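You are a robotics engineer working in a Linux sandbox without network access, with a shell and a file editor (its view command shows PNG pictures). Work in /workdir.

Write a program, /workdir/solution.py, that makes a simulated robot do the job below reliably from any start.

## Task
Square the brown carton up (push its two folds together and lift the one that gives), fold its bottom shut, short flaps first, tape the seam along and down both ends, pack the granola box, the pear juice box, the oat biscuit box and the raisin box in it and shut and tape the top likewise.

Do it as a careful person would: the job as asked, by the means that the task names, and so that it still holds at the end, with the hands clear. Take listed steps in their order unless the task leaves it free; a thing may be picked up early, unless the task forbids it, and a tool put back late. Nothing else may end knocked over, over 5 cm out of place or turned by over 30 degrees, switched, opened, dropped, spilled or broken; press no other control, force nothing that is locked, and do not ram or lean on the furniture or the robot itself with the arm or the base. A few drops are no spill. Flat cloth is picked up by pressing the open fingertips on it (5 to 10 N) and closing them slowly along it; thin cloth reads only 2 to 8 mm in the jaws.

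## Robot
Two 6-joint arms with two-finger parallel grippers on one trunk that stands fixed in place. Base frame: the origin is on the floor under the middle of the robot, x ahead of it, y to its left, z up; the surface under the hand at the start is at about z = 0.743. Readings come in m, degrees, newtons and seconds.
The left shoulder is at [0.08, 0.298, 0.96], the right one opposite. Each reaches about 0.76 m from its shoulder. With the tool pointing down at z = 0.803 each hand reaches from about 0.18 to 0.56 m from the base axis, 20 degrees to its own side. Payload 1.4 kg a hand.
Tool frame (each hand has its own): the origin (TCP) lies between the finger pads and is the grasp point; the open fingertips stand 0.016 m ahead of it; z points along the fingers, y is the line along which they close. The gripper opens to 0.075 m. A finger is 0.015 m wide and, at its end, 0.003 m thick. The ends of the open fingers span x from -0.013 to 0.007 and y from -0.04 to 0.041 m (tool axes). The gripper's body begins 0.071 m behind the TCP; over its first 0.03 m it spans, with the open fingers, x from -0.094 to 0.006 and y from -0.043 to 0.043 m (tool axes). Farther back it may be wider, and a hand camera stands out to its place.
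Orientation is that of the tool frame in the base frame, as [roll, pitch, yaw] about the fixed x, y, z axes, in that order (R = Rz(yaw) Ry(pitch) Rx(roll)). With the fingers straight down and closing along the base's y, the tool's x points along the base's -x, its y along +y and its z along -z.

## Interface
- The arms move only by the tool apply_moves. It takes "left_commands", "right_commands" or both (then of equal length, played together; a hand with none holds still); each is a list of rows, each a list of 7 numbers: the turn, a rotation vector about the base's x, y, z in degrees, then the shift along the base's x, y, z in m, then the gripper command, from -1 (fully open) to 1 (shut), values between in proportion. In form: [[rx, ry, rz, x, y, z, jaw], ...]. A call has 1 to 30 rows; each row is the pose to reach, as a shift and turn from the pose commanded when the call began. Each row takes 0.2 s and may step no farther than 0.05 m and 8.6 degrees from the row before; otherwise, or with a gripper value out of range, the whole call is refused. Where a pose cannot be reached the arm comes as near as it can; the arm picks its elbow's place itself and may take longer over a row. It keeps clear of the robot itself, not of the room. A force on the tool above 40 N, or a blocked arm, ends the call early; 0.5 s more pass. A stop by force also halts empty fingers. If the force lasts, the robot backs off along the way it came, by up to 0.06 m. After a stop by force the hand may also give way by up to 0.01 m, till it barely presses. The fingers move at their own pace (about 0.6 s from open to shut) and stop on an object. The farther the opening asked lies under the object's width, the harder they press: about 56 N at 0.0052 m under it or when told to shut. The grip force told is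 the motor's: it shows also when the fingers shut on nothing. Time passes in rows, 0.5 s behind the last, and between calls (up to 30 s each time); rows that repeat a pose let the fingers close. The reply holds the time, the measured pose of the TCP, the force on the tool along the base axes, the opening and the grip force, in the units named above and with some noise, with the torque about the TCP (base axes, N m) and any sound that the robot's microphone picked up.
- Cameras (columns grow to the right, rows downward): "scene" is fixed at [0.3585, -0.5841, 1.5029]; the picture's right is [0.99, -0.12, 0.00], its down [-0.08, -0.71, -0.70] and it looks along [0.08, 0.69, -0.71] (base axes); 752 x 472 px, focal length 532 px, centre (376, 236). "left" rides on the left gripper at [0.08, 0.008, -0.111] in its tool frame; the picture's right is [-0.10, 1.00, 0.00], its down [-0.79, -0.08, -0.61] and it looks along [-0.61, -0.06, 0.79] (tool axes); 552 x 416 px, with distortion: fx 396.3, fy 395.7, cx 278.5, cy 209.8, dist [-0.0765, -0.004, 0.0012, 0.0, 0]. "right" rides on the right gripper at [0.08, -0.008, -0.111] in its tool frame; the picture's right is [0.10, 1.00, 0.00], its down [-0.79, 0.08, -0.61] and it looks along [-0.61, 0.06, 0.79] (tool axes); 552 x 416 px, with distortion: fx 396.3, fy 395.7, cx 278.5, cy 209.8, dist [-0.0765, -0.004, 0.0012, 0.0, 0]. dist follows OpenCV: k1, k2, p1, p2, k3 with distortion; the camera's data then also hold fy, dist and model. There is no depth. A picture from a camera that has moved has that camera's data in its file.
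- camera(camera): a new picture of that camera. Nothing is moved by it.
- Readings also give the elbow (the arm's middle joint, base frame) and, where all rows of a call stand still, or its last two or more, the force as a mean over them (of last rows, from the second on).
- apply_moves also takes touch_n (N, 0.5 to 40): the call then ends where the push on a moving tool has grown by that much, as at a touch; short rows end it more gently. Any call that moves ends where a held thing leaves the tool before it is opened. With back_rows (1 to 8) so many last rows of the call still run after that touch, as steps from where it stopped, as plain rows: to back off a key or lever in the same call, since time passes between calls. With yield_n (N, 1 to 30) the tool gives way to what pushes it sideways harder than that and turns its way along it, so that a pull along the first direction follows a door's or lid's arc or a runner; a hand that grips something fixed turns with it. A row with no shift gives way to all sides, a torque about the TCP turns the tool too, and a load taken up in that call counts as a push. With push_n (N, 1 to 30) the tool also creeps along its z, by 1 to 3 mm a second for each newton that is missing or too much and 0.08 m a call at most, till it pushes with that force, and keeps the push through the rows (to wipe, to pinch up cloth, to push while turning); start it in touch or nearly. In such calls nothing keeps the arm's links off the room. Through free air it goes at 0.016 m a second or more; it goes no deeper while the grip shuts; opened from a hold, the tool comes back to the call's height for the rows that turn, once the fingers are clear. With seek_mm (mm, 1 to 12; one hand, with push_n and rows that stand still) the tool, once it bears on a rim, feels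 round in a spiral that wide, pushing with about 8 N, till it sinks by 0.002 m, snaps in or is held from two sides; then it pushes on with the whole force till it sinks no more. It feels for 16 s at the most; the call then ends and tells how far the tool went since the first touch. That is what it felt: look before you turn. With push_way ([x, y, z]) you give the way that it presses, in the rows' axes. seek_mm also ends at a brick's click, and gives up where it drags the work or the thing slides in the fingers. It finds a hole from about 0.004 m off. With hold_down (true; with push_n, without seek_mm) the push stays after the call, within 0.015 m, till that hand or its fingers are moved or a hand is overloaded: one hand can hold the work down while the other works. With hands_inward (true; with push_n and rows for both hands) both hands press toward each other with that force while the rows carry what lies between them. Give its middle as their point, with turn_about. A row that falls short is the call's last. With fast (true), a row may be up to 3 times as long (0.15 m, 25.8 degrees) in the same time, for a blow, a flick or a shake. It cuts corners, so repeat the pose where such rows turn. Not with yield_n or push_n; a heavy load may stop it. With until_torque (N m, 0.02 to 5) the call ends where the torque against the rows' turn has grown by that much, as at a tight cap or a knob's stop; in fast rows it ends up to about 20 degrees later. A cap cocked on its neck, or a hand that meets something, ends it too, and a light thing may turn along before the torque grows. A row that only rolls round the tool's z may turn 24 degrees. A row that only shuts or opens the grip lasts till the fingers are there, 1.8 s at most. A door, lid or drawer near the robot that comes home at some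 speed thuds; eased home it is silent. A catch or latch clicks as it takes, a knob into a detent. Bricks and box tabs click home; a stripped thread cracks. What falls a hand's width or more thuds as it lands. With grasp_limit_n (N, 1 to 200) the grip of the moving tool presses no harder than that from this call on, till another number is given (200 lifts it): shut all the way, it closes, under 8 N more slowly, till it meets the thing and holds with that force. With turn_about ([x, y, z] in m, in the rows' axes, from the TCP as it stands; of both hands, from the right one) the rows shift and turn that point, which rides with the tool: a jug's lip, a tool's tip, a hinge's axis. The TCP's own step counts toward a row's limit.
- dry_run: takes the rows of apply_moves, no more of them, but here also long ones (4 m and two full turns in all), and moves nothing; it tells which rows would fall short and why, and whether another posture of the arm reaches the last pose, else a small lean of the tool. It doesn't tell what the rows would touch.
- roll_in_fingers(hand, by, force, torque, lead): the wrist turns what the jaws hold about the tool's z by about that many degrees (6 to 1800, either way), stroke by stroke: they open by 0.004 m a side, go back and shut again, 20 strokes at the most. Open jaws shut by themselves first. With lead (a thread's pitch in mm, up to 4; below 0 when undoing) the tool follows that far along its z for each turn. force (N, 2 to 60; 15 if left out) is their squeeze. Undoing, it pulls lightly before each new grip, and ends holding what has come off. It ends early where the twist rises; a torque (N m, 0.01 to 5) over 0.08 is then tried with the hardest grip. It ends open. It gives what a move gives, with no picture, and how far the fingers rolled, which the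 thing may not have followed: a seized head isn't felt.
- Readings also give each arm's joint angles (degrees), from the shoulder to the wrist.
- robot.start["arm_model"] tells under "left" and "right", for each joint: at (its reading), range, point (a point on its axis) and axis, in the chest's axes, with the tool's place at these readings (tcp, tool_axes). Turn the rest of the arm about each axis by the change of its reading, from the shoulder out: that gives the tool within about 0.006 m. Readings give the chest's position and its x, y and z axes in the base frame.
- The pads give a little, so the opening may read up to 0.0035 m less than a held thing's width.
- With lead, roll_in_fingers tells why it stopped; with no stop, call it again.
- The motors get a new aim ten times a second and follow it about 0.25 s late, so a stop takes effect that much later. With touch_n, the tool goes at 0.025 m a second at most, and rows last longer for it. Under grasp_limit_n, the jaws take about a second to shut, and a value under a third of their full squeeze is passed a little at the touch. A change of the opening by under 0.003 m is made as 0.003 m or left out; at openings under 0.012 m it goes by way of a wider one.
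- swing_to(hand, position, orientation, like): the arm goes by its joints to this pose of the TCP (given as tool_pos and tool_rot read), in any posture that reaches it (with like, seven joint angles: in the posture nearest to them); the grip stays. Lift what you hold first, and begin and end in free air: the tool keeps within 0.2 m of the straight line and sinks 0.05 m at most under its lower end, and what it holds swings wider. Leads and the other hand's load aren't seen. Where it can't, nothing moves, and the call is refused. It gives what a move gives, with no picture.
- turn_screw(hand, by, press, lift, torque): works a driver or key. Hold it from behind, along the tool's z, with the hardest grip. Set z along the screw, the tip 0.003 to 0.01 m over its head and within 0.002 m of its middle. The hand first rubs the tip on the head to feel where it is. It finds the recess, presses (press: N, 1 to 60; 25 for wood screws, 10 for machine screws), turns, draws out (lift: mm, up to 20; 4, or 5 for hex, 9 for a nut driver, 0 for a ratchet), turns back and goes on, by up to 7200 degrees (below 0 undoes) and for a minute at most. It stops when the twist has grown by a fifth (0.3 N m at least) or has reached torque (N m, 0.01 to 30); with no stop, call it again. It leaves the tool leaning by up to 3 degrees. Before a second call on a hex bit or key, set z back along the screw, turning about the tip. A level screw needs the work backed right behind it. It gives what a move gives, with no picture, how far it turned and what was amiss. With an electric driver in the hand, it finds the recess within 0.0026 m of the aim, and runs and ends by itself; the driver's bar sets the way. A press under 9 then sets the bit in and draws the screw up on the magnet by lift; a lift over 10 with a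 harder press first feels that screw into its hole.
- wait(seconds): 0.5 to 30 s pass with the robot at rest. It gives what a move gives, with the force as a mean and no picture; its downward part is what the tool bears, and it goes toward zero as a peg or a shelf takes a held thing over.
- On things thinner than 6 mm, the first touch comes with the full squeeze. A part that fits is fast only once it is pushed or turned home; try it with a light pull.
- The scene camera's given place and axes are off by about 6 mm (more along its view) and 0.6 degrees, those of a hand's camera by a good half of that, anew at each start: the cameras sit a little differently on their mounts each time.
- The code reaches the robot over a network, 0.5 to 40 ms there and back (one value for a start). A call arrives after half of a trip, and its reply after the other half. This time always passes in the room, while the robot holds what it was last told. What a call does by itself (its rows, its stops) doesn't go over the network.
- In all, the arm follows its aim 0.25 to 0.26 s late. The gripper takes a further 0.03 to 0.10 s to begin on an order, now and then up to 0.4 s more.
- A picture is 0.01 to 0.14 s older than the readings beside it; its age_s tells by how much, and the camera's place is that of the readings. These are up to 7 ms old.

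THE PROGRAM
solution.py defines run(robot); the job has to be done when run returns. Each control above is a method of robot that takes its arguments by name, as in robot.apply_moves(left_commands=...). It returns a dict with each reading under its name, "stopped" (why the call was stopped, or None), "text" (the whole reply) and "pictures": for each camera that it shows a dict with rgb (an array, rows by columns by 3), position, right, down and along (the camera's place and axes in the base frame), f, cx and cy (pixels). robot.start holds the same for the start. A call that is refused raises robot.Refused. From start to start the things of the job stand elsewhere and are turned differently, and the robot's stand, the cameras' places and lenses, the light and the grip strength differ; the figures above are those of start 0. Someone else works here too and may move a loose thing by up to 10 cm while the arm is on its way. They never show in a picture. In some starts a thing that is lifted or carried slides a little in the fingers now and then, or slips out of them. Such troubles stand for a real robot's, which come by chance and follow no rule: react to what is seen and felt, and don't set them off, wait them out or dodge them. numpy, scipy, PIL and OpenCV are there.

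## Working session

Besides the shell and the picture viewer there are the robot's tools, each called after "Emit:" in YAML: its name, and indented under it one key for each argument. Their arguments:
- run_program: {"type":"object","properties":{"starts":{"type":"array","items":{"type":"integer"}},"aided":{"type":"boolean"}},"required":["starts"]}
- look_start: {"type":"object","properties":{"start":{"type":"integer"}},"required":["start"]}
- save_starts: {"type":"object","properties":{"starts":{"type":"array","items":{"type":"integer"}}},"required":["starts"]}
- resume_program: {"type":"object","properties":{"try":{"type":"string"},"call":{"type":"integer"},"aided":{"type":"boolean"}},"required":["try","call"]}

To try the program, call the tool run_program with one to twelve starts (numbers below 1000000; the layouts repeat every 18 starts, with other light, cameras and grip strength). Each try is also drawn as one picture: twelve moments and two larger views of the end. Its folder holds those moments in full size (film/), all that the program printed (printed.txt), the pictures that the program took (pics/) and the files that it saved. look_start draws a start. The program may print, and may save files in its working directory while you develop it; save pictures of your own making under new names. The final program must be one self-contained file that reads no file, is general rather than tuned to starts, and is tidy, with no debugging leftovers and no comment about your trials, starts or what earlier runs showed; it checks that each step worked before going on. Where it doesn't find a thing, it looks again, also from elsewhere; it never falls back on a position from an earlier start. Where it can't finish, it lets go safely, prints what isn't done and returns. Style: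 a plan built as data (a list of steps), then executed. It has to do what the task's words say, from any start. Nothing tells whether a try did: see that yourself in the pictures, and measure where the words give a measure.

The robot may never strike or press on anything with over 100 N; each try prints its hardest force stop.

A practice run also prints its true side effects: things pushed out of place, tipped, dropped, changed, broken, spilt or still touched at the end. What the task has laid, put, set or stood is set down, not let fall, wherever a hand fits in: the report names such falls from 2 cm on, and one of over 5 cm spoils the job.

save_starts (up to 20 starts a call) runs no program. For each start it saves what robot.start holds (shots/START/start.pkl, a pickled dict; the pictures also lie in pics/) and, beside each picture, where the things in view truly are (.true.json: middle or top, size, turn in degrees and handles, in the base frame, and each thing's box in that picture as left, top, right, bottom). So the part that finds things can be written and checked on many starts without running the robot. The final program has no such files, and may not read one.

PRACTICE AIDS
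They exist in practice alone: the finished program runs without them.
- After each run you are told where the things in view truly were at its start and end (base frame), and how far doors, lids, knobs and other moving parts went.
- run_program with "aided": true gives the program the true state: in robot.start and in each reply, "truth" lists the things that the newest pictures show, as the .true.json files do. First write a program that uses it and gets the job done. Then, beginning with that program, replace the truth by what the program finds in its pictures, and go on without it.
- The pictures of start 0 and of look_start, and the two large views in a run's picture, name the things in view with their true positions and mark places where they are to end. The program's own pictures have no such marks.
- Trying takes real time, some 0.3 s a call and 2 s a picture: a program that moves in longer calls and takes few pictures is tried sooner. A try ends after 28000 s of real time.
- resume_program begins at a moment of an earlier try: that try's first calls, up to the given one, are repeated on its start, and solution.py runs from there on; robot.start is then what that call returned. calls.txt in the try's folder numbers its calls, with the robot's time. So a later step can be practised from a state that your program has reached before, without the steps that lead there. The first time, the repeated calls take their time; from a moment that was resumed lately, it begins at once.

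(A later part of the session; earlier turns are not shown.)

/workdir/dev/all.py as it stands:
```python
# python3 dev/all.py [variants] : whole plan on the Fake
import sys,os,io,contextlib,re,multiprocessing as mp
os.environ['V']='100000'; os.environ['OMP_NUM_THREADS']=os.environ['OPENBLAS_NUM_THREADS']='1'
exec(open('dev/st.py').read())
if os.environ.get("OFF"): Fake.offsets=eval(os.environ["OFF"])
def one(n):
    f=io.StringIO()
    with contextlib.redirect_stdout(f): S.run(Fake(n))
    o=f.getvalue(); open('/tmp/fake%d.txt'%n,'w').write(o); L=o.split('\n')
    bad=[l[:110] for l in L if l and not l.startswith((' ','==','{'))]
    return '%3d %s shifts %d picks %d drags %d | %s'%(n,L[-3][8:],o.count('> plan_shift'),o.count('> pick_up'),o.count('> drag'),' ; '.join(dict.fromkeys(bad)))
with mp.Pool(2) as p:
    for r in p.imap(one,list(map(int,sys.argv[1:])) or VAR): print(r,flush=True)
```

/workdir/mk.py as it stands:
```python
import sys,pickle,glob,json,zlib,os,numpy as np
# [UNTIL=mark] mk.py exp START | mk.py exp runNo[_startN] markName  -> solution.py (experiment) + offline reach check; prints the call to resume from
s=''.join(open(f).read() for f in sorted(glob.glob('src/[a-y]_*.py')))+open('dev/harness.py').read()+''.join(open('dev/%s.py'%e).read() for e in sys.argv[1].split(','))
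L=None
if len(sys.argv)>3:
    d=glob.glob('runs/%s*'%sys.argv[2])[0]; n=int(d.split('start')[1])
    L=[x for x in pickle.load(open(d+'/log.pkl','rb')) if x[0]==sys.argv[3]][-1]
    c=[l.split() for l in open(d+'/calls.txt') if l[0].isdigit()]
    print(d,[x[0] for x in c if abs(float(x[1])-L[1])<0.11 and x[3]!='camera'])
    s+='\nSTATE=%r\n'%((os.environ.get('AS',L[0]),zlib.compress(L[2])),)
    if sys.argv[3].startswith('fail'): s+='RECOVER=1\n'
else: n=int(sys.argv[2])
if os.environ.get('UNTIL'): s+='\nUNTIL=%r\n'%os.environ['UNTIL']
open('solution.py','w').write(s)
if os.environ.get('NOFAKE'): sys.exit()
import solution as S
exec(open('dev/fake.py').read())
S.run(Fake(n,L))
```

View /workdir/v/a.png

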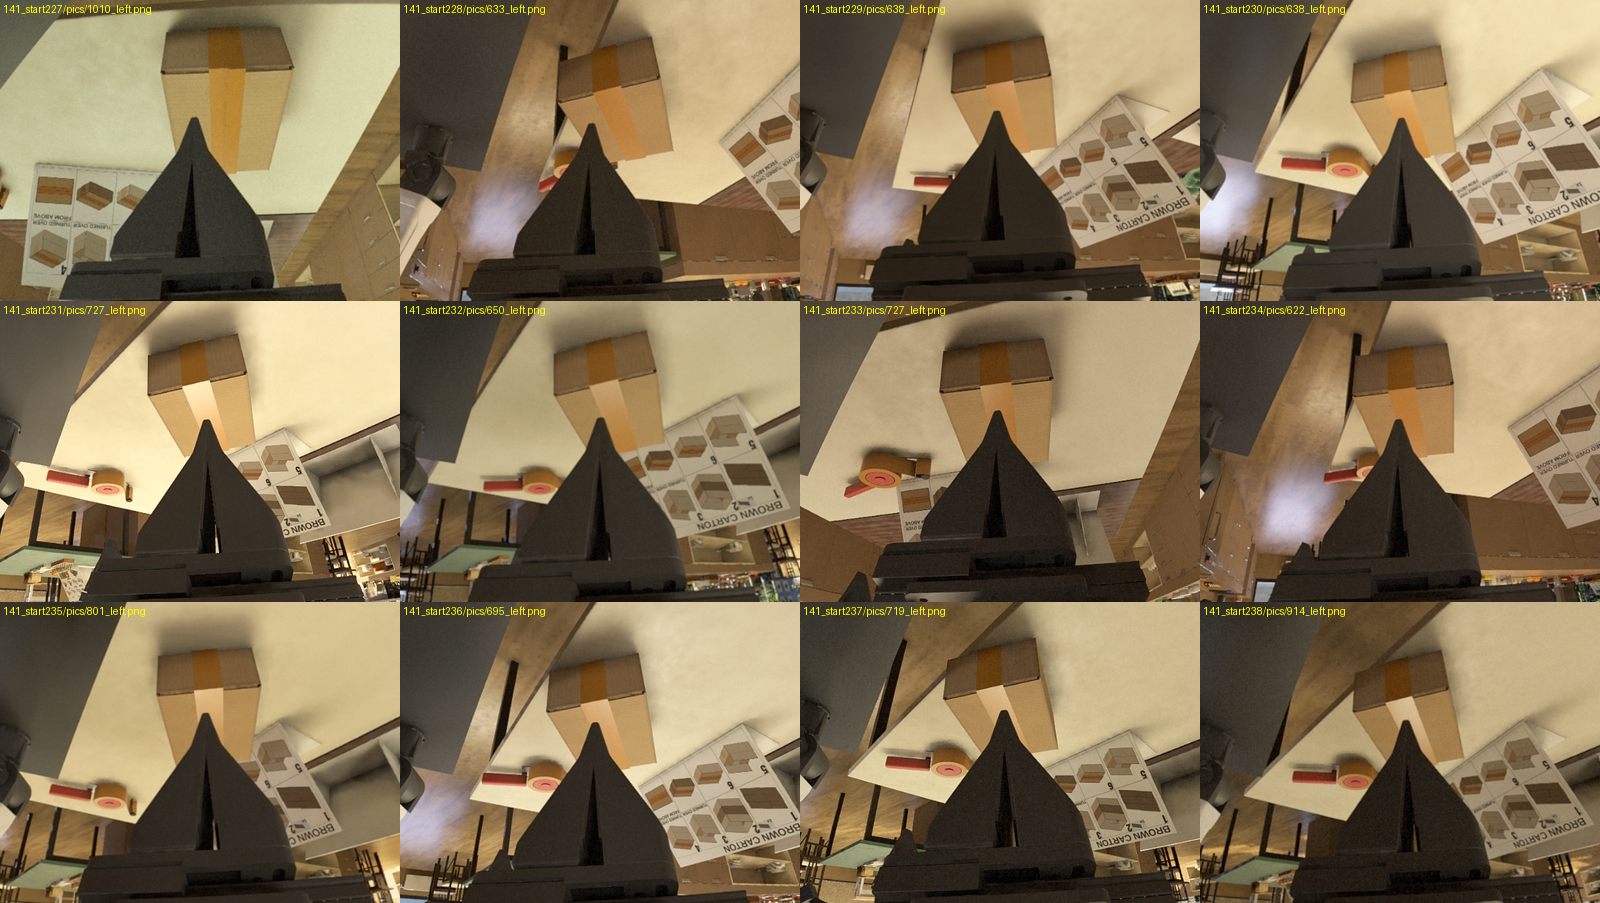

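View /workdir/v/b.png

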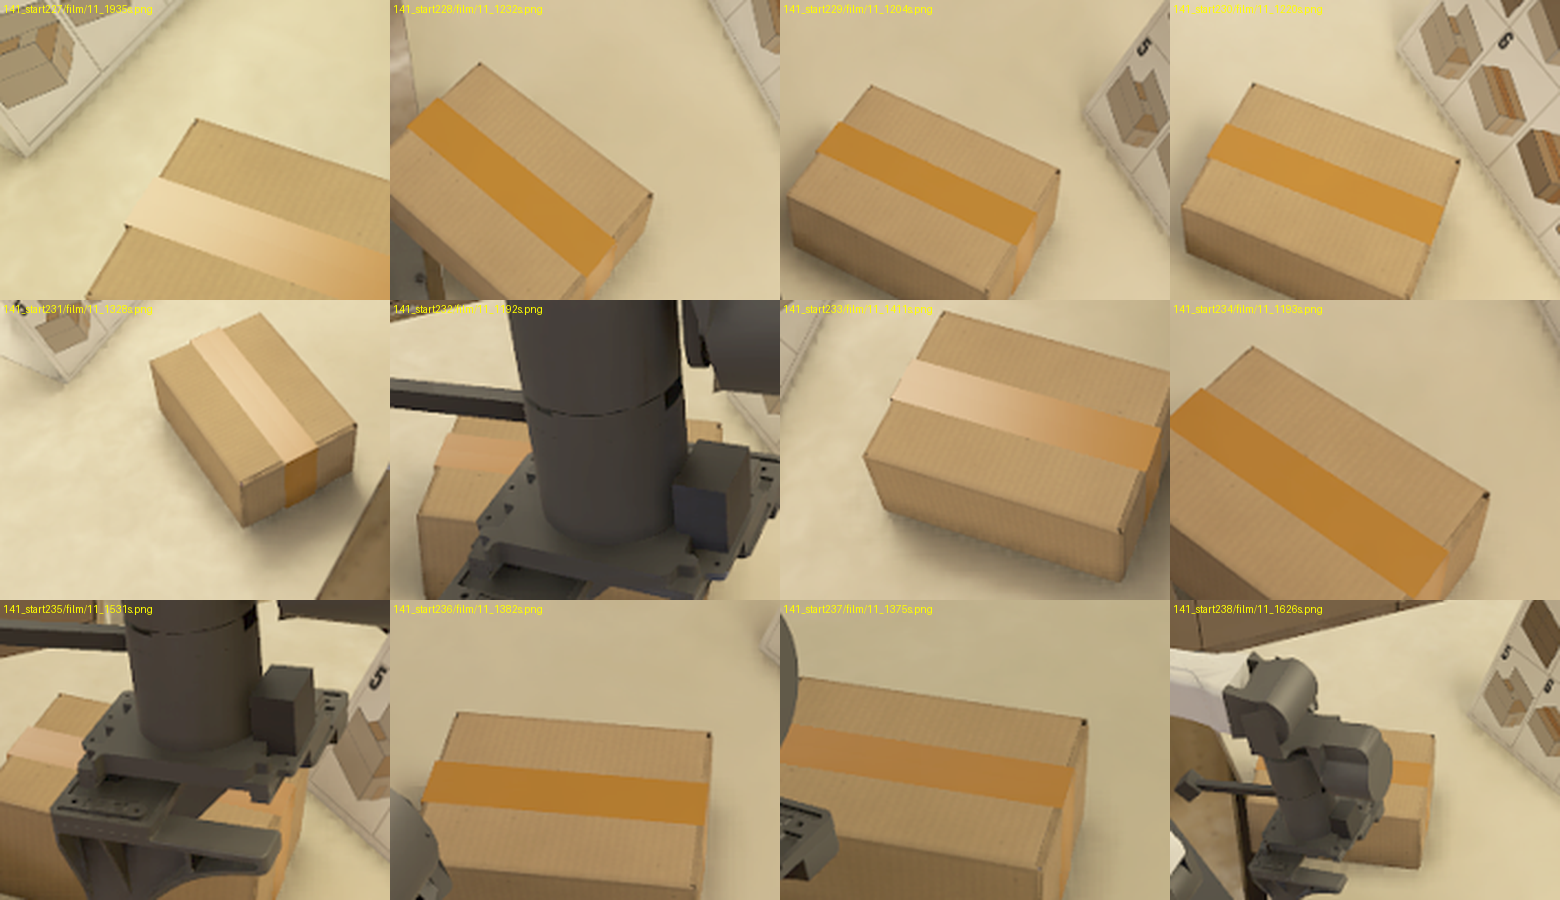

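```bash
cd /workdir && cat src/n_pack.py; grep -l "in the way of a box" runs/1[12]*/{out,printed}.txt runs/13*/{out,printed}.txt 2>/dev/null
```

```text
# ---------------------------------------------------------------- turning the carton over and packing it

def pivot_hold(bench, carton):
    """The room to spare and the hands' aims for tipping the carton on by 90 degrees.

    It hangs between two shut fingertips, off its middle so that its weight helps. Only nearly level fingers hold it.
    """
    shares = np.linspace(0, 1, 9)
    path = [replace(carton, place=carton.place + 0.02 * sin(180 * k) * UP, tip=carton.tip + 90 * k) for k in shares]
    x, z = (0.066, 0.0) if carton.tip < -90 else (0.01, 0.042)
    cone, dip, roll = combinations(range(-20, 36, 5), (0, 8), range(-90, 31, 30))
    stages, least = [{} for _ in path], min(map(bench.free_round, (path[0], path[-1])))
    for hand, side in SIDE.items():
        aims = [Aim(c.at(x, side * (LENGTH + CARD) / 2, z),
                    slant(c.yaw - side * (90 - cone), dip, -side * (roll + min(60, 120 * k))), -side * c.R[:, 1])
                for c, k in zip(path, shares)]
        tests = aims[::2] + [aim.shifted(-0.03 * aim.force) for aim in (aims[0], aims[-1])]
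        spare = bench.robot.comfort(hand, [(aim, bench.surroundings()) for aim in tests], 0.0) - sum(map(slips, aims))
        best = np.argmax(np.minimum(spare, ENOUGH) - (np.abs(cone) + dip) / 30000)
        least = min(least, spare[best])
        for stage, aim in zip(stages, aims):
            stage[hand] = aim[best]
    return least, stages


def turn_over(bench):
    """Turn the carton from its open end onto its taped bottom."""
    robot = bench.robot
    if not bench.carton.based:
        bench.carton = bench.last_seen = Carton(bench.carton.place, bench.carton.yaw, tip=-180.0, skew=0.0, based=True)
    while bench.carton.tip < 0:
        bring_carton(bench, (0.44, -0.04, 0), lambda *case: pivot_hold(*case)[0])
        start, stages = bench.carton, pivot_hold(bench, bench.carton)[1]
        robot.travel(bench.obstacles(), 0.0, **each(stages[0], lambda aim: aim.shifted(-0.03 * aim.force)))
        robot.settle(*SIDE)
        held = [each(stage, lambda aim: replace(aim, force=9 * aim.force)) for stage in stages]
        robot.follow([stages[0], held[0]], step=0.005, rest=2)
        robot.follow(held[1:-1], step=0.015, turn=6, rest=0)
        bench.carton = replace(start, tip=start.tip + 90)
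        robot.follow(held[-1:], step=0.005, rest=2)
        robot.follow([stages[-1], each(stages[-1], lambda aim: aim.shifted(-0.03 * aim.force))], step=0.012)
        bench.look()
        if bench.carton.tip == start.tip:
            raise Failed('the carton has not turned')


SLOTS = [(1, -1), (-1, -1), (1, 1), (-1, 1)]          # the corners of the carton's floor, in the order of filling
SWINGS = (0, -12, -24)                                # how the hand may lean across the carton as it comes in


def in_slot(box, slot):
    """A box in a corner of the carton, in the carton's axes."""
    row, end = slot
    return replace(box, place=vec(0.005 + 0.037 * row, end * (box.size[0] / 2 + 0.011), 1.5 * CARD - HEIGHT / 2), yaw=90 * end)


def on_table(carton, packed):
    return Thing(packed.name, carton.at(*packed.place), carton.yaw + packed.yaw)


def way_in(carton, box, grasp, swing):
    """Aims that lower a box down the middle of the carton and then bring it into its corner, tilted a little."""
    x, y, _ = box.place
    tilt, aims = 1 if x < 0 else -18, []
    for across, back, rise, lean in ((0, 0.012, HEIGHT + FLAP + 0.02, swing), (0, 0.01, 0.13, swing / 2 - 4),
                                     (0, 0.006, 0.06, -9), (x, 0.003, 0.05, tilt), (x, 0, 0.026 * abs(sin(tilt)), tilt)):
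        R = carton.R @ Ry(lean) @ Rz(box.yaw)
        place = carton.at(across, y - np.sign(y) * back, box.place[2] + rise)
        aims.append(Aim(place + turned(R, grasp.p), R @ grasp.R, point=ZERO))
    return aims


def ease_of_packing(bench, carton, box):
    """The room to spare on the way in, for each swing and each grasp."""
    inside = carton.blocks(solid=False) + [replace(on_table(carton, other).blocks()[0], touchable=True)
                                           for other in bench.packed.values()]
    return np.array([bench.robot.comfort('left', [(aim, inside) for aim in way_in(carton, box, box_grasps(box), swing)], 0.06)
                     for swing in SWINGS])


def room_to_pack(bench, carton):
    bench, spare = bench.imagined(), []
    for slot in SLOTS[len(bench.packed):]:
        box = in_slot(Thing(BOXES[0], ZERO, 0), slot)
        spare.append(ease_of_packing(bench, carton, box).max())
        bench.packed = {**bench.packed, slot: box}
        if spare[-1] < 0:
            break
    return 2 * min(spare)


def share_inside(bench, name):
    """The share of the carton's floor on which a box's colour shows from above."""
    carton = bench.carton
    side, swivel = combinations((-90, 90), (0, -20, 20))
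    R = slant(carton.yaw + side + swivel, 120)
    aims = Aim(carton.at(0, 0, 0.31) - R @ CAMERA, R, point=ZERO)
    spare = bench.robot.comfort('left', [(aims, bench.surroundings())], FULL_OPENING)
    above = aims[np.argmax(np.minimum(spare, ENOUGH))]
    bench.robot.travel(bench.obstacles(), FULL_OPENING, left=above, right=bench.resting('right'))
    view = bench.view('left')
    x, y = combinations(np.linspace(-0.45, 0.45, 40), np.linspace(-0.47, 0.47, 56))
    return looks_like(name, sample(view.tones, view.project(carton.at(x * WIDTH, y * LENGTH, -0.015))[None]), SHADED_COLOUR).mean()


def account_for(bench, name, let_go_inside):
    """Note a box that has left the jaws as packed, unless it lies on the table or is lost; tells whether it is packed."""
    if share_inside(bench, name) > 0.008 or (not bench.search(name) and let_go_inside):
        bench.packed[name] = in_slot(bench.things.pop(name), SLOTS[len(bench.packed)])
    return name in bench.packed


def put_in(bench, box, way):
    """Take a held box along a way into the carton, let it go there and draw the hand out."""
    robot, carton = bench.robot, bench.carton
    robot.travel(bench.surroundings(box.name) + carton.blocks(solid=False), pace=0.8, left=way[0])
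    robot.settle('left')
    robot.move(step=0.015, turn=4, left=way[1:-1])
    robot.settle('left')
    lower(robot, 'left', way[-1])
    if robot.place('left')[2] > way[-1].p[2] + 0.018:
        off_the_wall = -0.012 * np.sign(box.place[1]) * carton.R[:, 1]
        robot.move(step=0.01, left=way[-2].shifted(off_the_wall))
        lower(robot, 'left', way[-1].shifted(off_the_wall))
    if norm(robot.place('left') - robot.aim('left').p) > 0.03:
        raise Failed(f'the {box.name} does not get down into the carton')
    let_go(bench, box.name, box.size[1] + 0.009)
    robot.move(step=0.02, left=way[-2::-1])


def pack_a_box(bench):
    """Pack whichever box is the easiest to take."""
    robot = bench.robot
    if not bench.loose_boxes():
        return
    bring_carton(bench, (0.41, -0.03, -40), room_to_pack)
    carton, slot = bench.carton, SLOTS[len(bench.packed)]
    inside = {box.name: ease_of_packing(bench, carton, in_slot(box, slot)) for box in bench.loose_boxes()}

    def best_grasp(*boxes):
        ways = [way for box in boxes for way in both_ways(box)]
        spare = np.array([np.minimum(ease_of_grasps(bench, way), inside[way.name]) for way in ways])
        awkward = (np.abs(SWINGS)[:, None] + np.abs(BOX_LEAN - 30) - 400 * BOX_OFFSET) / 30000
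        way, swing, grasp = np.unravel_index(np.argmax(spare - awkward), spare.shape)
        return (ways[way], box_grasps(ways[way])[grasp], SWINGS[swing]) if spare.max() > 0.003 else None

    if not best_grasp(*bench.loose_boxes()):
        if not any(move_box(bench, name, best_grasp) for name in inside):
            shift_carton(bench, carton.moved(-0.15 * bench.table.R[:, 1]))
            move_box(bench, bench.loose_boxes()[0].name, lambda moved: moved.place[1] > 0.14)
            raise Failed('the carton was in the way of a box')
        bench.look()
        if miss_between(bench.carton, carton) > 0.025 or not best_grasp(*bench.loose_boxes()):
            raise Failed('the carton has been moved')
    box, grasp, swing = best_grasp(*bench.loose_boxes())
    bench.things[box.name] = box
    pick_up(bench, 'left', box.name, grasp)
    put_in(bench, in_slot(box, slot), way_in(bench.carton, in_slot(box, slot), grasp, swing))
    if not account_for(bench, box.name, True):
        raise Failed(f'the {box.name} is not in the carton')
    bench.look()
runs/119_start215/out.txt
runs/119_start89/out.txt
runs/135_start7/out.txt
```

View /workdir/runs/141_start227/film.png

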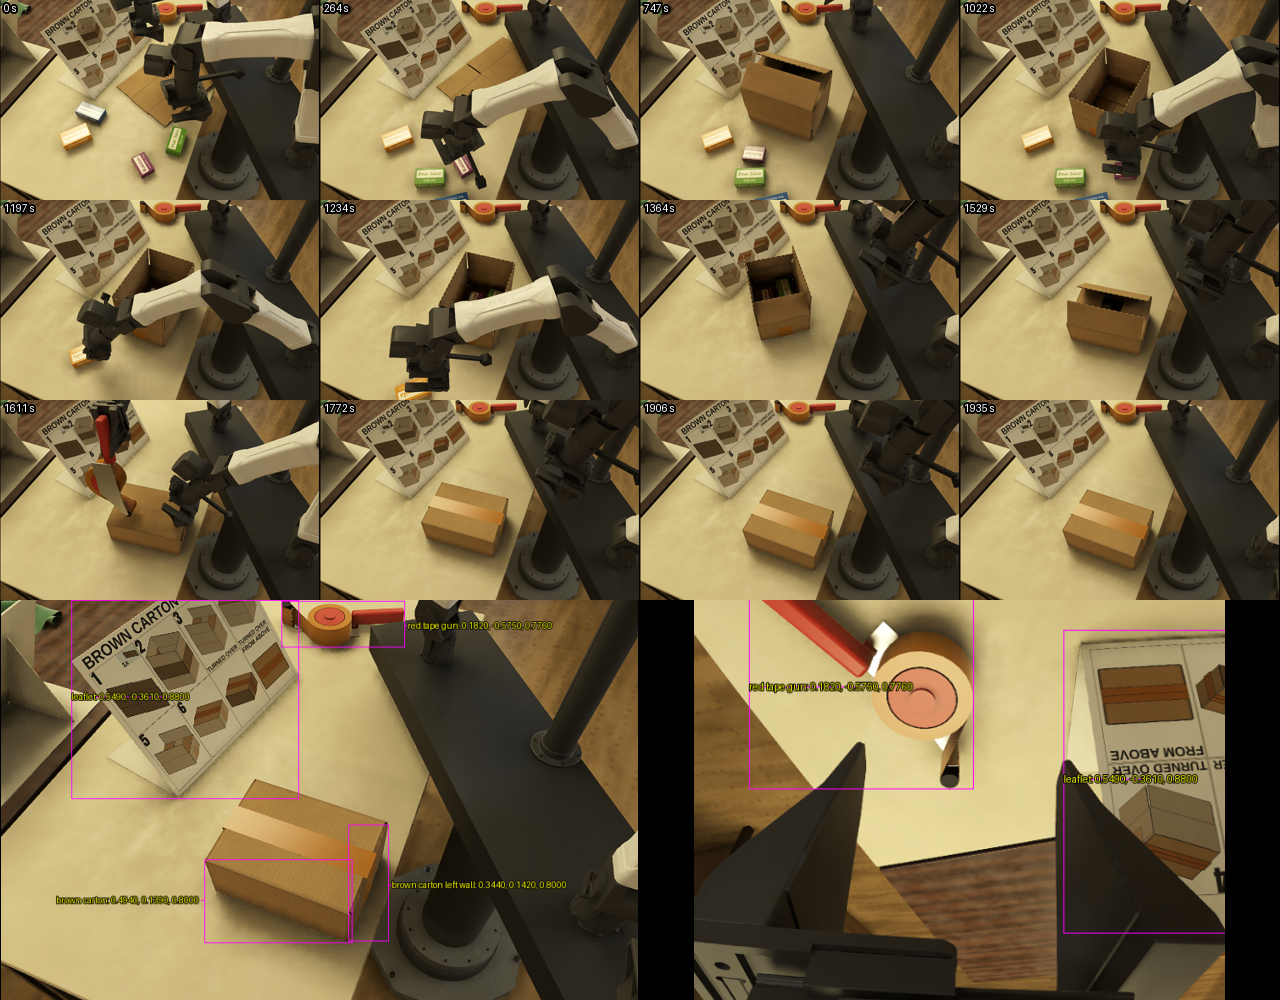

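```bash
cd /workdir && cat src/k_tape.py; awk '$2>1590' runs/141_start227/calls.txt | cut -c1-110 | awk '{printf "%s:%s:%s ", $1,$2,$4} END{print ""}' | cut -c1-3500; ls runs/141_start227/pics/*.png | sort -t/ -k4 -n | tail -25 | xargs -n1 basename | tr '\n' ' '
```

```text
# ---------------------------------------------------------------- taping

GUN_LEAN, GUN_ROLL = vec(10, 0, -12, 22, 34, 10, -10, -25), vec(0, 0, 0, 0, 0, 180, 180, 180)
CARRYING = Grasp(vec(np.where(GUN_ROLL, -0.065, -0.08), HANDLE[1], 0.025), Ry(180 - GUN_LEAN) @ Rz(GUN_ROLL))
TAPING = Grasp(vec(-0.06, HANDLE[1], 0.025), Ry(170) @ Rz(180))     # the only one with which the roller gets round
HANGING = np.array([[0, 0, -1], [0, -1, 0], [-1, 0, 0]])            # the gun's axes over a seam that runs along y
TAPE_WIDTH = 0.048
TAPE_DOWN = 0.059                                                   # how far the roller goes down each end


def roller_at(carton, along, down, bearing, lean, force=0.0, gap=0.0):
    """The aim for the roller on the seam; it lies off the carton by `bearing` from straight up.

    At the left end the hand dips, which keeps its camera above the robot's body.
    """
    normal = carton.R @ vec(0, sin(bearing), cos(bearing))
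    spot = carton.at(0, along * (LENGTH + CARD) / 2, (HEIGHT + CARD) / 2 - down) + (ROLLER_RADIUS + gap) * normal
    R = carton.R @ Ry(11 * (bearing > 0)) @ Rx(lean) @ HANGING @ TAPING.R
    return Aim(spot, R, -force * normal, TAPING.in_tool(ROLLER))


# The roller's way as (along, down, bearing, lean, force, gap). It eases off round the edges, where it would shoot ahead.
BEFORE_THE_END, IN_SIGHT = (-1, -0.04, -90, 28, 0, 0.04), (-0.5, 0, 0, 5, 0, 0.035)
UP_THE_END = [(-1, TAPE_DOWN, -90, 32, 5), (-1, 0.03, -90, 32, 5), (-1, 0.011, -90, 32, 4)]
ONTO_THE_TOP = [(-1, 0.003, -90, 32, 1), (-1, -0.008, -90, 32, 0)]
FIRST_HALF = [(-0.9, 0, 0, 30, 0, 0.008), (-0.9, 0, 0, 30, 3), (-0.88, 0, 0, 28, 7),
              (-0.7, 0, 0, 16, 7), (-0.45, 0, 0, 3, 7), (-0.2, 0, 0, 0, 7)]
SECOND_HALF = [(0.15, 0, 0, 0, 7), (0.42, 0, 0, -9, 7), (0.64, 0, 0, -26, 7)]
OFF_THE_TOP = [(0.8, 0, 0, -35, 7), (0.92, 0, 0, -42, 5), (0.96, 0, 0, -47, 0),
               (1, -0.004, 90, -52, 0, 0.012), (1, 0.02, 90, -52, 0, 0.014)]
DOWN_THE_END = [(1, down, 90, -52, 5.5) for down in (0.02, 0.04, TAPE_DOWN, 0.035, 0.008)]
OFF_THE_END = (1, 0.008, 90, -52, 0, 0.02)


class Roller:
    """Runs the roller along the carton: it gives way across the surface and keeps to its line along it."""

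    def __init__(self, bench):
        self.bench, self.point, self.felt, self.trim = bench, TAPING.in_tool(ROLLER), ZERO, ZERO

    def at(self, *mark, **how):
        return replace(roller_at(self.bench.carton, *mark, **how), point=self.point)

    def sight(self):
        """Find where the roller really hangs, by the orange tape on it; the left camera looks along the seam."""
        robot = self.bench.robot
        robot.move(step=0.015, turn=5, right=self.at(*IN_SIGHT))
        robot.settle('right')
        view = self.bench.glance((0.004, 1.5, 0.5, 0.1))[0][0]
        x, z = np.meshgrid(np.arange(-40, 41) * 0.002, np.arange(-25, 26) * 0.002)
        offsets = turned(self.bench.carton.R, vec(x, 0, z))
        orange = sample(view.tones, view.project(robot.place('right') + offsets))[..., 1:].sum(axis=-1) > 0.85
        orange &= z > -IN_SIGHT[-1]
        band = (np.abs(x) < TAPE_WIDTH / 2) & (np.abs(z) < ROLLER_RADIUS)
        beside = (np.abs(x) < TAPE_WIDTH / 2 + 0.01) & (np.abs(z + 0.005) < ROLLER_RADIUS + 0.005) & ~band
        match = cv2.filter2D(np.float32(orange), -1, np.float32(band) - beside) / band.sum()
        offset = offsets.reshape(-1, 3)[match.argmax()]
        if match.max() < 0.5 or norm(offset) > 0.04:
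            raise Failed('the tape gun sits askew in the jaws')
        self.point = self.point + offset @ robot.aim('right').R

    def go(self, *marks):
        aims = [self.at(*mark) for mark in marks]
        self.bench.robot.move(step=0.007, turn=5, right=[aim.shifted(self.felt + self.trim, aim.force) for aim in aims])

    def reaches(self, mark):
        """Go to a mark, and learn from where the roller gets to."""
        aim, normal = self.at(*mark), self.bench.carton.R @ Rx(-mark[2]) @ UP
        self.go(mark)
        miss = self.bench.robot.place('right') - aim.p - self.felt
        across = (miss @ normal) * normal
        if norm(miss - across) > 0.016 or norm(across) > 0.03:
            self.trim = ZERO
            return False
        if norm(aim.force) > 4.5:
            self.felt = np.clip(self.felt + 0.6 * across, -0.02, 0.02)
        self.trim = self.trim - 0.6 * miss
        self.trim = self.trim - (self.trim @ normal) * normal
        return norm(across) < 0.016

    def run(self, marks):
        """Where the roller catches or slips, it is brought to the mark without pressure and pressed on again."""
        for mark in marks:
            if not any(self.reaches(aim) and aim is mark for aim in (mark, mark, (*mark[:4], 0, 0.018), mark, mark)):
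                raise Failed('the roller has left its line')


def seam_holds(bench, carton):
    """The room to spare for taping, and how the left hand holds the flaps down for each half of the seam."""
    robot, around = bench.imagined().robot, bench.surroundings(GUN)
    robot.arms['right'].carry(*load_of(bench.things[GUN], TAPING))
    robot.arms['right'].opening = 0.0
    choices = [((0, 0.075), (-90, 55, 0), combinations((0, -15, 15, 30), (0, 10, -7), (0,)), FULL_OPENING,
                UP_THE_END[::2] + FIRST_HALF[1::2]),
               ((0.07, 0.05), (-150, 25, -70), combinations(range(-15, 61, 15), (0, 10, 20, -7), (0, 35, 70)), 0.0,
                SECOND_HALF[::2] + OFF_THE_TOP[2::2] + DOWN_THE_END[2:3])]
    shut, holds, least = around + carton.shut().blocks(), [], 1.0
    for spot, posture, changes, opening, marks in choices:
        robot.arms['left'].opening = opening
        aims = Aim(carton.at(*spot, HEIGHT / 2 + CARD), carton.R @ slant(*(vec(*changes) + posture).T))
        way = [roller_at(carton, *mark) for mark in marks]
        spare = robot.comfort('left', [(aims, shut)] + [(aims, [], robot.arms['right'].joints(aim)[0]) for aim in way])
        best = np.argmax(np.minimum(spare, ENOUGH) - norm(vec(*changes)) / 10000)
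        least = min(least, spare[best], robot.comfort('right', [(aim, around) for aim in way])[0])
        holds.append(aims[best])
    return least, holds


def room_to_tape(bench, carton):
    return seam_holds(bench, carton)[0]


def room_round_gun(bench, guns):
    """How far the gun would stay from all other things and from the table's edge at each of many poses."""
    parts = np.array([guns.place + turned(Rz(guns.yaw), part) for part in (HANDLE - 0.02 * EX, ROLL, ROLLER)])
    others = bench.surroundings(GUN)[1:] + [bench.carton.footprint()]
    return np.minimum(distance_to(others, parts) - 0.06, bench.from_edge(parts) - 0.01).min(axis=0)


def gun_in_reach(bench):
    return ease_of(bench, 'right', bench.things[GUN], CARRYING).max() > 0.004


def draw_gun_near(bench):
    """While the gun's handle is out of reach, slide it nearer with fingertips on its roll, as far as that can be done."""
    for _ in range(5):
        if gun_in_reach(bench):
            return
        gun, shifts = bench.things[GUN], 0.07 * direction(np.arange(0, 360, 15))
        guns = replace(gun, place=gun.place + shifts)
        ease = np.max([ease_of(bench, 'right', guns, grasp) for grasp in CARRYING], axis=0)
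        for shift in shifts[np.argsort(-np.minimum(ease, room_round_gun(bench, guns)))][:8]:
            merit, aim = drag_aim(bench, 'right', gun, shift)
            if merit:
                drag(bench, replace(gun, place=gun.place + shift), 'right', aim, 8)
                break


def move_gun(bench, guns, merit):
    """Carry the gun to the best of many poses, among those that one grasp can bring it to."""
    draw_gun_near(bench)
    if not gun_in_reach(bench):
        raise Cramped('the tape gun is out of reach')
    spare = np.array([np.minimum(now, ease_of(bench, 'right', guns, grasp) if now > 0 else np.zeros(len(merit)))
                      for now, grasp in zip(ease_of(bench, 'right', bench.things[GUN], CARRYING), CARRYING)])
    score = np.where(spare > 0.003, merit + np.minimum(spare, 0.014) - np.abs(GUN_LEAN - 10)[:, None] / 20000, -np.inf)
    grasp, best = np.unravel_index(np.argmax(score), score.shape)
    if score.max() == -np.inf:
        raise Cramped('there is no place for the tape gun')
    pick_up(bench, 'right', GUN, CARRYING[grasp])
    put_down(bench, 'right', CARRYING[grasp], Thing(GUN, guns.place[best], guns.yaw[best]))


def lay_gun_ready(bench):
    """Lay the gun where the right hand can take it for taping, out of the carton's way."""
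    if ease_of(bench, 'right', bench.things[GUN], TAPING)[0] < 0.002:
        x, y, yaw = combinations(np.arange(0.15, 0.63, 0.025), np.arange(-0.7, -0.14, 0.025), range(-10, 141, 10))
        guns = Thing(GUN, vec(x, y, bench.z), yaw)
        spare = np.minimum(ease_of(bench, 'right', guns, TAPING), room_round_gun(bench, guns))
        move_gun(bench, guns, np.where(spare > 0.003, np.minimum(spare, 0.014) - 0.02 * np.hypot(x - 0.4, y + 0.52), -np.inf))


def put_gun_back(bench):
    """Lay the gun where it was found, or as near to that as the arm reaches."""
    gun, home = bench.things[GUN], bench.gun_home
    if norm(gun.place - home.place) > 0.02 or abs(wrap(gun.yaw - home.yaw)) > 12:
        x, y, turn = combinations(np.arange(-10, 11) / 100, np.arange(-10, 11) / 100, range(-20, 21, 10))
        move_gun(bench, Thing(GUN, home.place + vec(x, y, 0), wrap(home.yaw + turn)), -2 * np.hypot(x, y) - np.abs(turn) / 500)


def tape_contrast(carton, views, marks):
    """How much more orange or shiny than the card beside them places on the seam look; -1 where no view shows them."""
    along, down, bearing = np.transpose(marks)
    normals = turned(carton.R, vec(0, sin(bearing), cos(bearing)))
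    points = carton.at(vec(-0.04, -0.008, 0.008, 0.04)[:, None], along * (LENGTH + CARD) / 2, (HEIGHT + CARD) / 2 - down)
    contrast = np.full(len(marks), -1.0)
    for view in views:
        tones = sample(view.tones, view.project(points))
        shine, red, yellow = tones.T @ vec(-0.5, 0.5, 0.5, -0.5)
        on_card = view.shows(points).all(axis=0) & (np.ptp(tones[..., 0], axis=0) < 0.8)
        seen = on_card & (np.sum(unit(view.place - points[1]) * normals, axis=-1) > 0.3)
        contrast = np.maximum(contrast, np.where(seen, red + yellow + 1.7 * np.maximum(shine, 0), -1))
    return contrast


def lay_strip(bench):
    """Run the gun up the right end, along the seam and down the left end, while the left hand holds the flaps down.

    The hands' cameras do not see the right end, so there the tape has to be heard coming off the roll.
    """
    bring_carton(bench, TAPING_PLACE, room_to_tape)
    lay_gun_ready(bench)
    robot, carton = bench.robot, bench.carton
    both, edge = seam_holds(bench, carton)[1]
    pick_up(bench, 'right', GUN, TAPING)
    roller = Roller(bench)
    robot.travel(bench.obstacles(GUN), pace=0.8, right=roller.at(*BEFORE_THE_END))
    robot.travel(bench.obstacles(GUN), FULL_OPENING, left=both.shifted(0.08 * UP))
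    press = np.interp(norm((both.p - ARM_BASE['left']) * LEVEL), (0.35, 0.5), (14, 21))      # near its base an arm adds to it
    sprung = min(carton.flaps[name] for name in LONG_FLAPS) < 63
    landing = [(0.025, 0.5), (0, 1)] if sprung else [(0.008 * (k - 1), k ** 2) for k in np.linspace(0, 1, 12)]
    robot.move(step=0.01, left=[both.shifted(rise * UP, -share * press * UP) for rise, share in landing])
    bench.carton = carton.shut()
    roller.sight()
    robot.move(step=0.02, turn=5, right=[roller.at(*BEFORE_THE_END), roller.at(*UP_THE_END[0][:4], gap=0.03)])
    robot.settle('right')
    robot.heard = ''
    roller.run(UP_THE_END[:2])
    if robot.heard.rfind('rip') <= robot.heard.rfind('snap'):
        raise Failed('the tape does not take')
    robot.heard = ''
    roller.run(UP_THE_END[2:])
    roller.go(*ONTO_THE_TOP)
    roller.run(FIRST_HALF)
    robot.move(left=both.shifted(0.04 * UP))
    robot.travel(bench.obstacles(GUN), 0.0, left=edge.shifted(0.035 * UP))
    robot.move(step=0.01, left=[edge.shifted(0.004 * UP), edge.shifted(ZERO, -15 * UP)])
    roller.felt = roller.felt * UP
    roller.run(SECOND_HALF)
    roller.go(*OFF_THE_TOP)
    roller.run(DOWN_THE_END[:1])
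    torn = 'snap' in robot.heard
    roller.run(DOWN_THE_END[1:])
    bench.strip_laid = not torn
    robot.move(step=0.01, right=roller.at(*OFF_THE_END))
    robot.move(left=edge.shifted(0.04 * UP))
    robot.travel(bench.obstacles(GUN), FULL_OPENING, left=bench.lookout('left', carton.centre, 45))
    put_down(bench, 'right', TAPING, bench.things[GUN])
    if torn:
        raise Failed('the tape has torn on the way')


def tape_seam(bench):
    """Lay a strip of tape, and look for bare places along the seam and down its left end."""
    if not bench.strip_laid:
        lay_strip(bench)
    carton = bench.carton
    bench.robot.travel(bench.obstacles(), 0.0, left=bench.lookout('left', carton.centre),
                       right=bench.lookout('right', carton.centre + 0.12 * UP))
    views, _ = bench.glance((0.01, 4, 0.5, 0.1), [replace(carton.shut(), skew=0.0), carton.sprung()])
    marks = [(along, 0, 0) for along in np.linspace(-0.9, 0.9, 19)] + [(1, down, 90) for down in (0.015, 0.027, 0.04)]
    contrast, bench.strip_laid = tape_contrast(bench.carton, views, marks), False
    if np.any(contrast[contrast > -1] < 0.07):
        raise Failed('the seam is not taped all the way')
810:1591.1:apply_moves 811:1598.3:apply_moves 812:1600.7:apply_moves 813:1605.2:apply_moves 814:1607.8:apply_moves 815:1610.1:apply_moves 816:1611.0:apply_moves 817:1611.0:camera 818:1611.1:camera 819:1611.1:camera 820:1614.4:apply_moves 821:1615.3:apply_moves 822:1617.0:apply_moves 823:1618.8:apply_moves 824:1620.3:apply_moves 825:1621.8:apply_moves 826:1623.4:apply_moves 827:1624.5:apply_moves 828:1625.4:apply_moves 829:1627.0:apply_moves 830:1628.1:apply_moves 831:1629.4:apply_moves 832:1630.8:apply_moves 833:1632.5:apply_moves 834:1634.2:apply_moves 835:1635.8:apply_moves 836:1639.0:apply_moves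 837:1641.3:apply_moves 838:1643.5:apply_moves 839:1645.2:apply_moves 840:1646.7:apply_moves 841:1649.8:apply_moves 842:1650.6:swing_to 843:1651.3:apply_moves 844:1652.1:swing_to 845:1652.8:apply_moves 846:1653.6:swing_to 847:1654.3:apply_moves 848:1655.0:swing_to 849:1655.8:apply_moves 850:1656.5:swing_to 851:1657.2:apply_moves 852:1658.0:swing_to 853:1658.7:apply_moves 854:1659.5:swing_to 855:1660.2:apply_moves 856:1660.9:swing_to 857:1661.7:apply_moves 858:1662.4:swing_to 859:1663.2:apply_moves 860:1663.9:swing_to 861:1664.6:apply_moves 862:1665.4:swing_to 863:1666.1:apply_moves 864:1666.8:swing_to 865:1667.6:apply_moves 866:1668.3:swing_to 867:1669.0:apply_moves 868:1669.8:swing_to 869:1670.5:apply_moves 870:1671.2:swing_to 871:1672.0:apply_moves 872:1672.7:swing_to 873:1673.4:apply_moves 874:1674.2:swing_to 875:1674.9:apply_moves 876:1675.6:swing_to 877:1676.4:apply_moves 878:1677.1:swing_to 879:1677.8:apply_moves 880:1678.6:swing_to 881:1679.4:swing_to 882:1680.1:swing_to 883:1682.2:apply_moves 884:1687.5:apply_moves 885:1698.3:apply_moves 886:1704.8:apply_moves 887:1709.0:apply_moves 888:1709.9:apply_moves 889:1712.6:apply_moves 890:1714.0:apply_moves 891:1715.3:apply_moves 892:1721.9:apply_moves 893:1726.8:apply_moves 894:1726.8:camera 895:1726.9:camera 896:1726.9:camera 897:1760.8:apply_moves 898:1764.2:apply_moves 899:1765.7:apply_moves 900:1767.1:apply_moves 901:1768.1:apply_moves 902:1772.3:apply_moves 903:1772.3:camera 904:1772.3:camera 905:1772.4:camera 906:1778.9:apply_moves 907:1778.9:camera 908:1779.0:camera 909:1781.4:apply_moves 910:1782.3:apply_moves 911:1782.3:camera 912:1782.3:camera 913:1787.2:apply_moves 914:1788.7:apply_moves 915:1790.2:apply_moves 916:1797.2:apply_moves 917:1799.9:apply_moves 918:1804.6:apply_moves 919:1809.4:apply_moves 920:1811.7:apply_moves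 921:1812.7:apply_moves 922:1812.7:camera 923:1812.7:camera 924:1812.7:camera 925:1816.3:apply_moves 926:1817.2:apply_moves 927:1819.0:apply_moves 928:1820.5:apply_moves 929:1822.0:apply_moves 930:1823.6:apply_moves 931:1825.1:apply_moves 932:1826.3:apply_moves 933:1827.2:apply_moves 934:1828.7:apply_moves 935:1830.5:apply_moves 936:1832.2:apply_moves 937:1834.0:apply_moves 938:1837.2:apply_moves 939:1839.5:apply_moves 940:1841.7:apply_moves 941:1843.4:apply_moves 942:1844.9:apply_moves 943:1849.1:apply_moves 944:1850.2:apply_moves 945:1851.8:apply_moves 946:1853.3:apply_moves 947:1854.6:apply_moves 948:1856.4:apply_moves 949:1857.9:apply_moves 950:1859.1:apply_moves 951:1859.8:apply_moves 952:1860.5:apply_moves 953:1861.3:apply_moves 954:1862.5:apply_moves 955:1863.2:apply_moves 956:1864.0:apply_moves 957:1864.7:apply_moves 958:1865.5:apply_moves 959:1868.8:apply_moves 960:1869.6:swing_to 961:1871.1:apply_moves 962:1878.2:apply_moves 963:1884.8:apply_moves 964:1888.3:apply_moves 965:1889.2:apply_moves 966:1892.0:apply_moves 967:1893.3:apply_moves 968:1894.7:appl
835_right.png 836_scene.png 846_left.png 847_right.png 848_scene.png 924_left.png 925_right.png 926_scene.png 933_left.png 934_right.png 935_scene.png 937_right.png 938_scene.png 941_right.png 942_scene.png 952_left.png 953_right.png 954_scene.png 1010_left.png 1011_right.png 1012_scene.png 1014_right.png 1015_scene.png 1018_right.png 1019_scene.png 
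```

```bash
cd /workdir && python3 mk.py p 1 && python3 dev/all.py 1 2 && cp old/final_141.py solution.py; grep -v "^   " /tmp/fake2.txt | sed -n '/mark flip/,/mark pack4/p' | cut -c1-150
```

```text
kinematics ok, cpu 36
  1 end 988.8 cpu 36 shifts 6 picks 10 drags 0 | 
  2 end 1068.1 cpu 34 shifts 5 picks 12 drags 1 | 
== mark flip 494.2 cpu 17
  > choose_station (0.44 0.00 0) -> (0.41 -0.03 -40) spare 0.018 
  > plan_shift (0.44 0.00 0) -> (0.41 -0.03 -40)
  > pick_up granola box (0.55 0.29 -31) off 0.000 dip 60
== mark pack1 556.5 cpu 20
  > choose_station (0.41 -0.03 -40) -> (0.41 -0.03 -40) spare 0.018 
  > pick_up pear juice box (0.47 0.23 331) off 0.000 dip 65
== mark pack2 598.6 cpu 22
  > choose_station (0.41 -0.03 -40) -> (0.41 -0.03 -40) spare 0.018 
  > drag raisin box (0.62 0.15 95) -> (0.59 0.17 95) left z [ 0.48 -0.13 -0.87] nx -0.17
  > pick_up raisin box (0.59 0.17 275) off 0.000 dip 65
== mark pack3 677.7 cpu 25
  > choose_station (0.41 -0.03 -40) -> (0.41 -0.03 -40) spare 0.018 
  > pick_up oat biscuit box (0.70 0.29 -1) off 0.000 dip 50
  > put_down (0.55 0.29 -1)
  > pick_up oat biscuit box (0.55 0.29 -1) off -0.015 dip 70
== mark pack4 753.5 cpu 26
```

View /workdir/runs/141_start236/film.png

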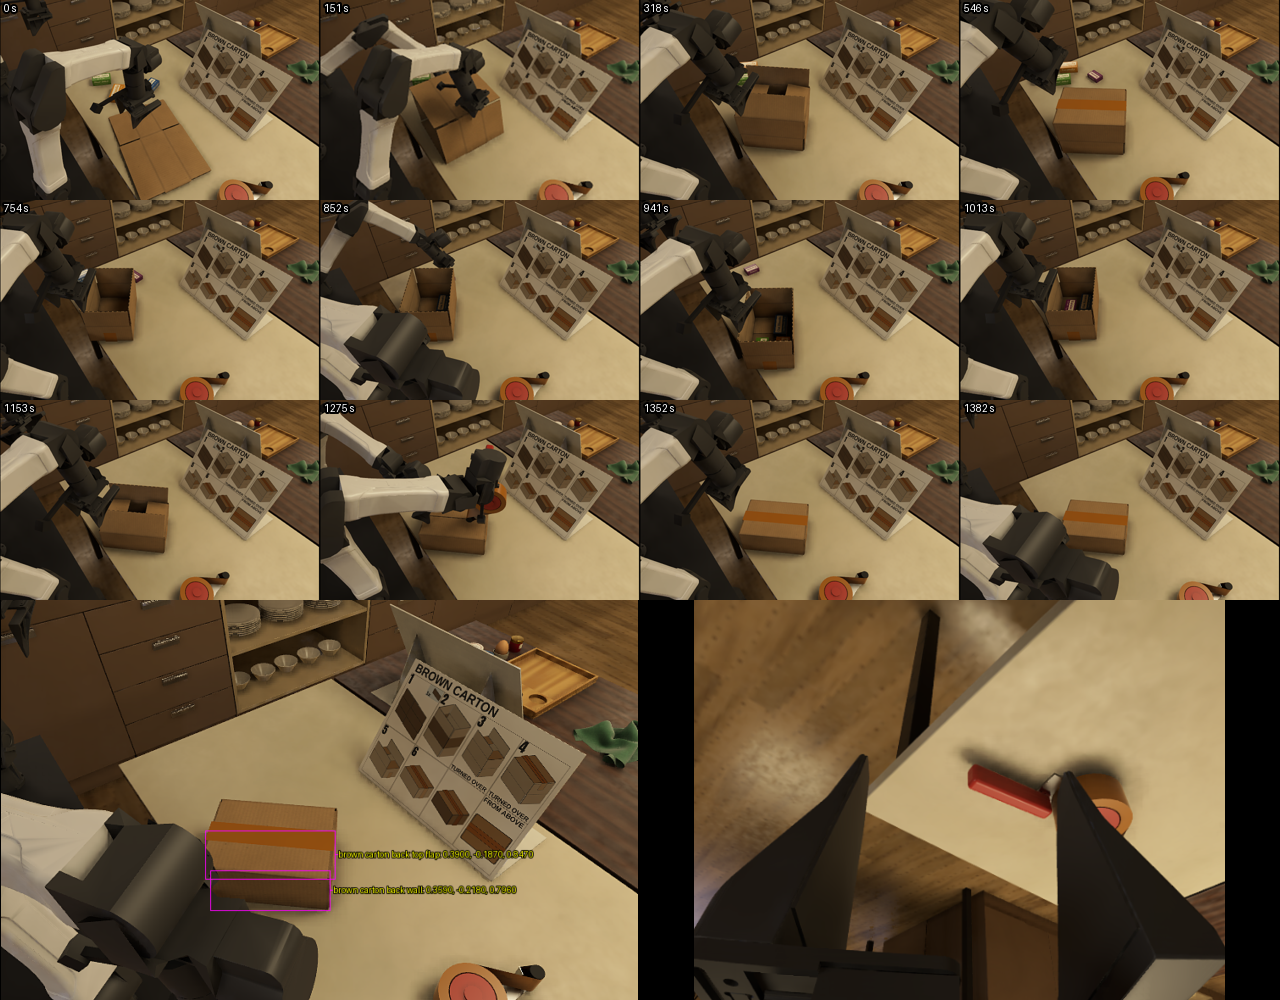

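```bash
cd /workdir && cat src/[a-y]_*.py | cmp - solution.py && echo same
```

```text
same
```

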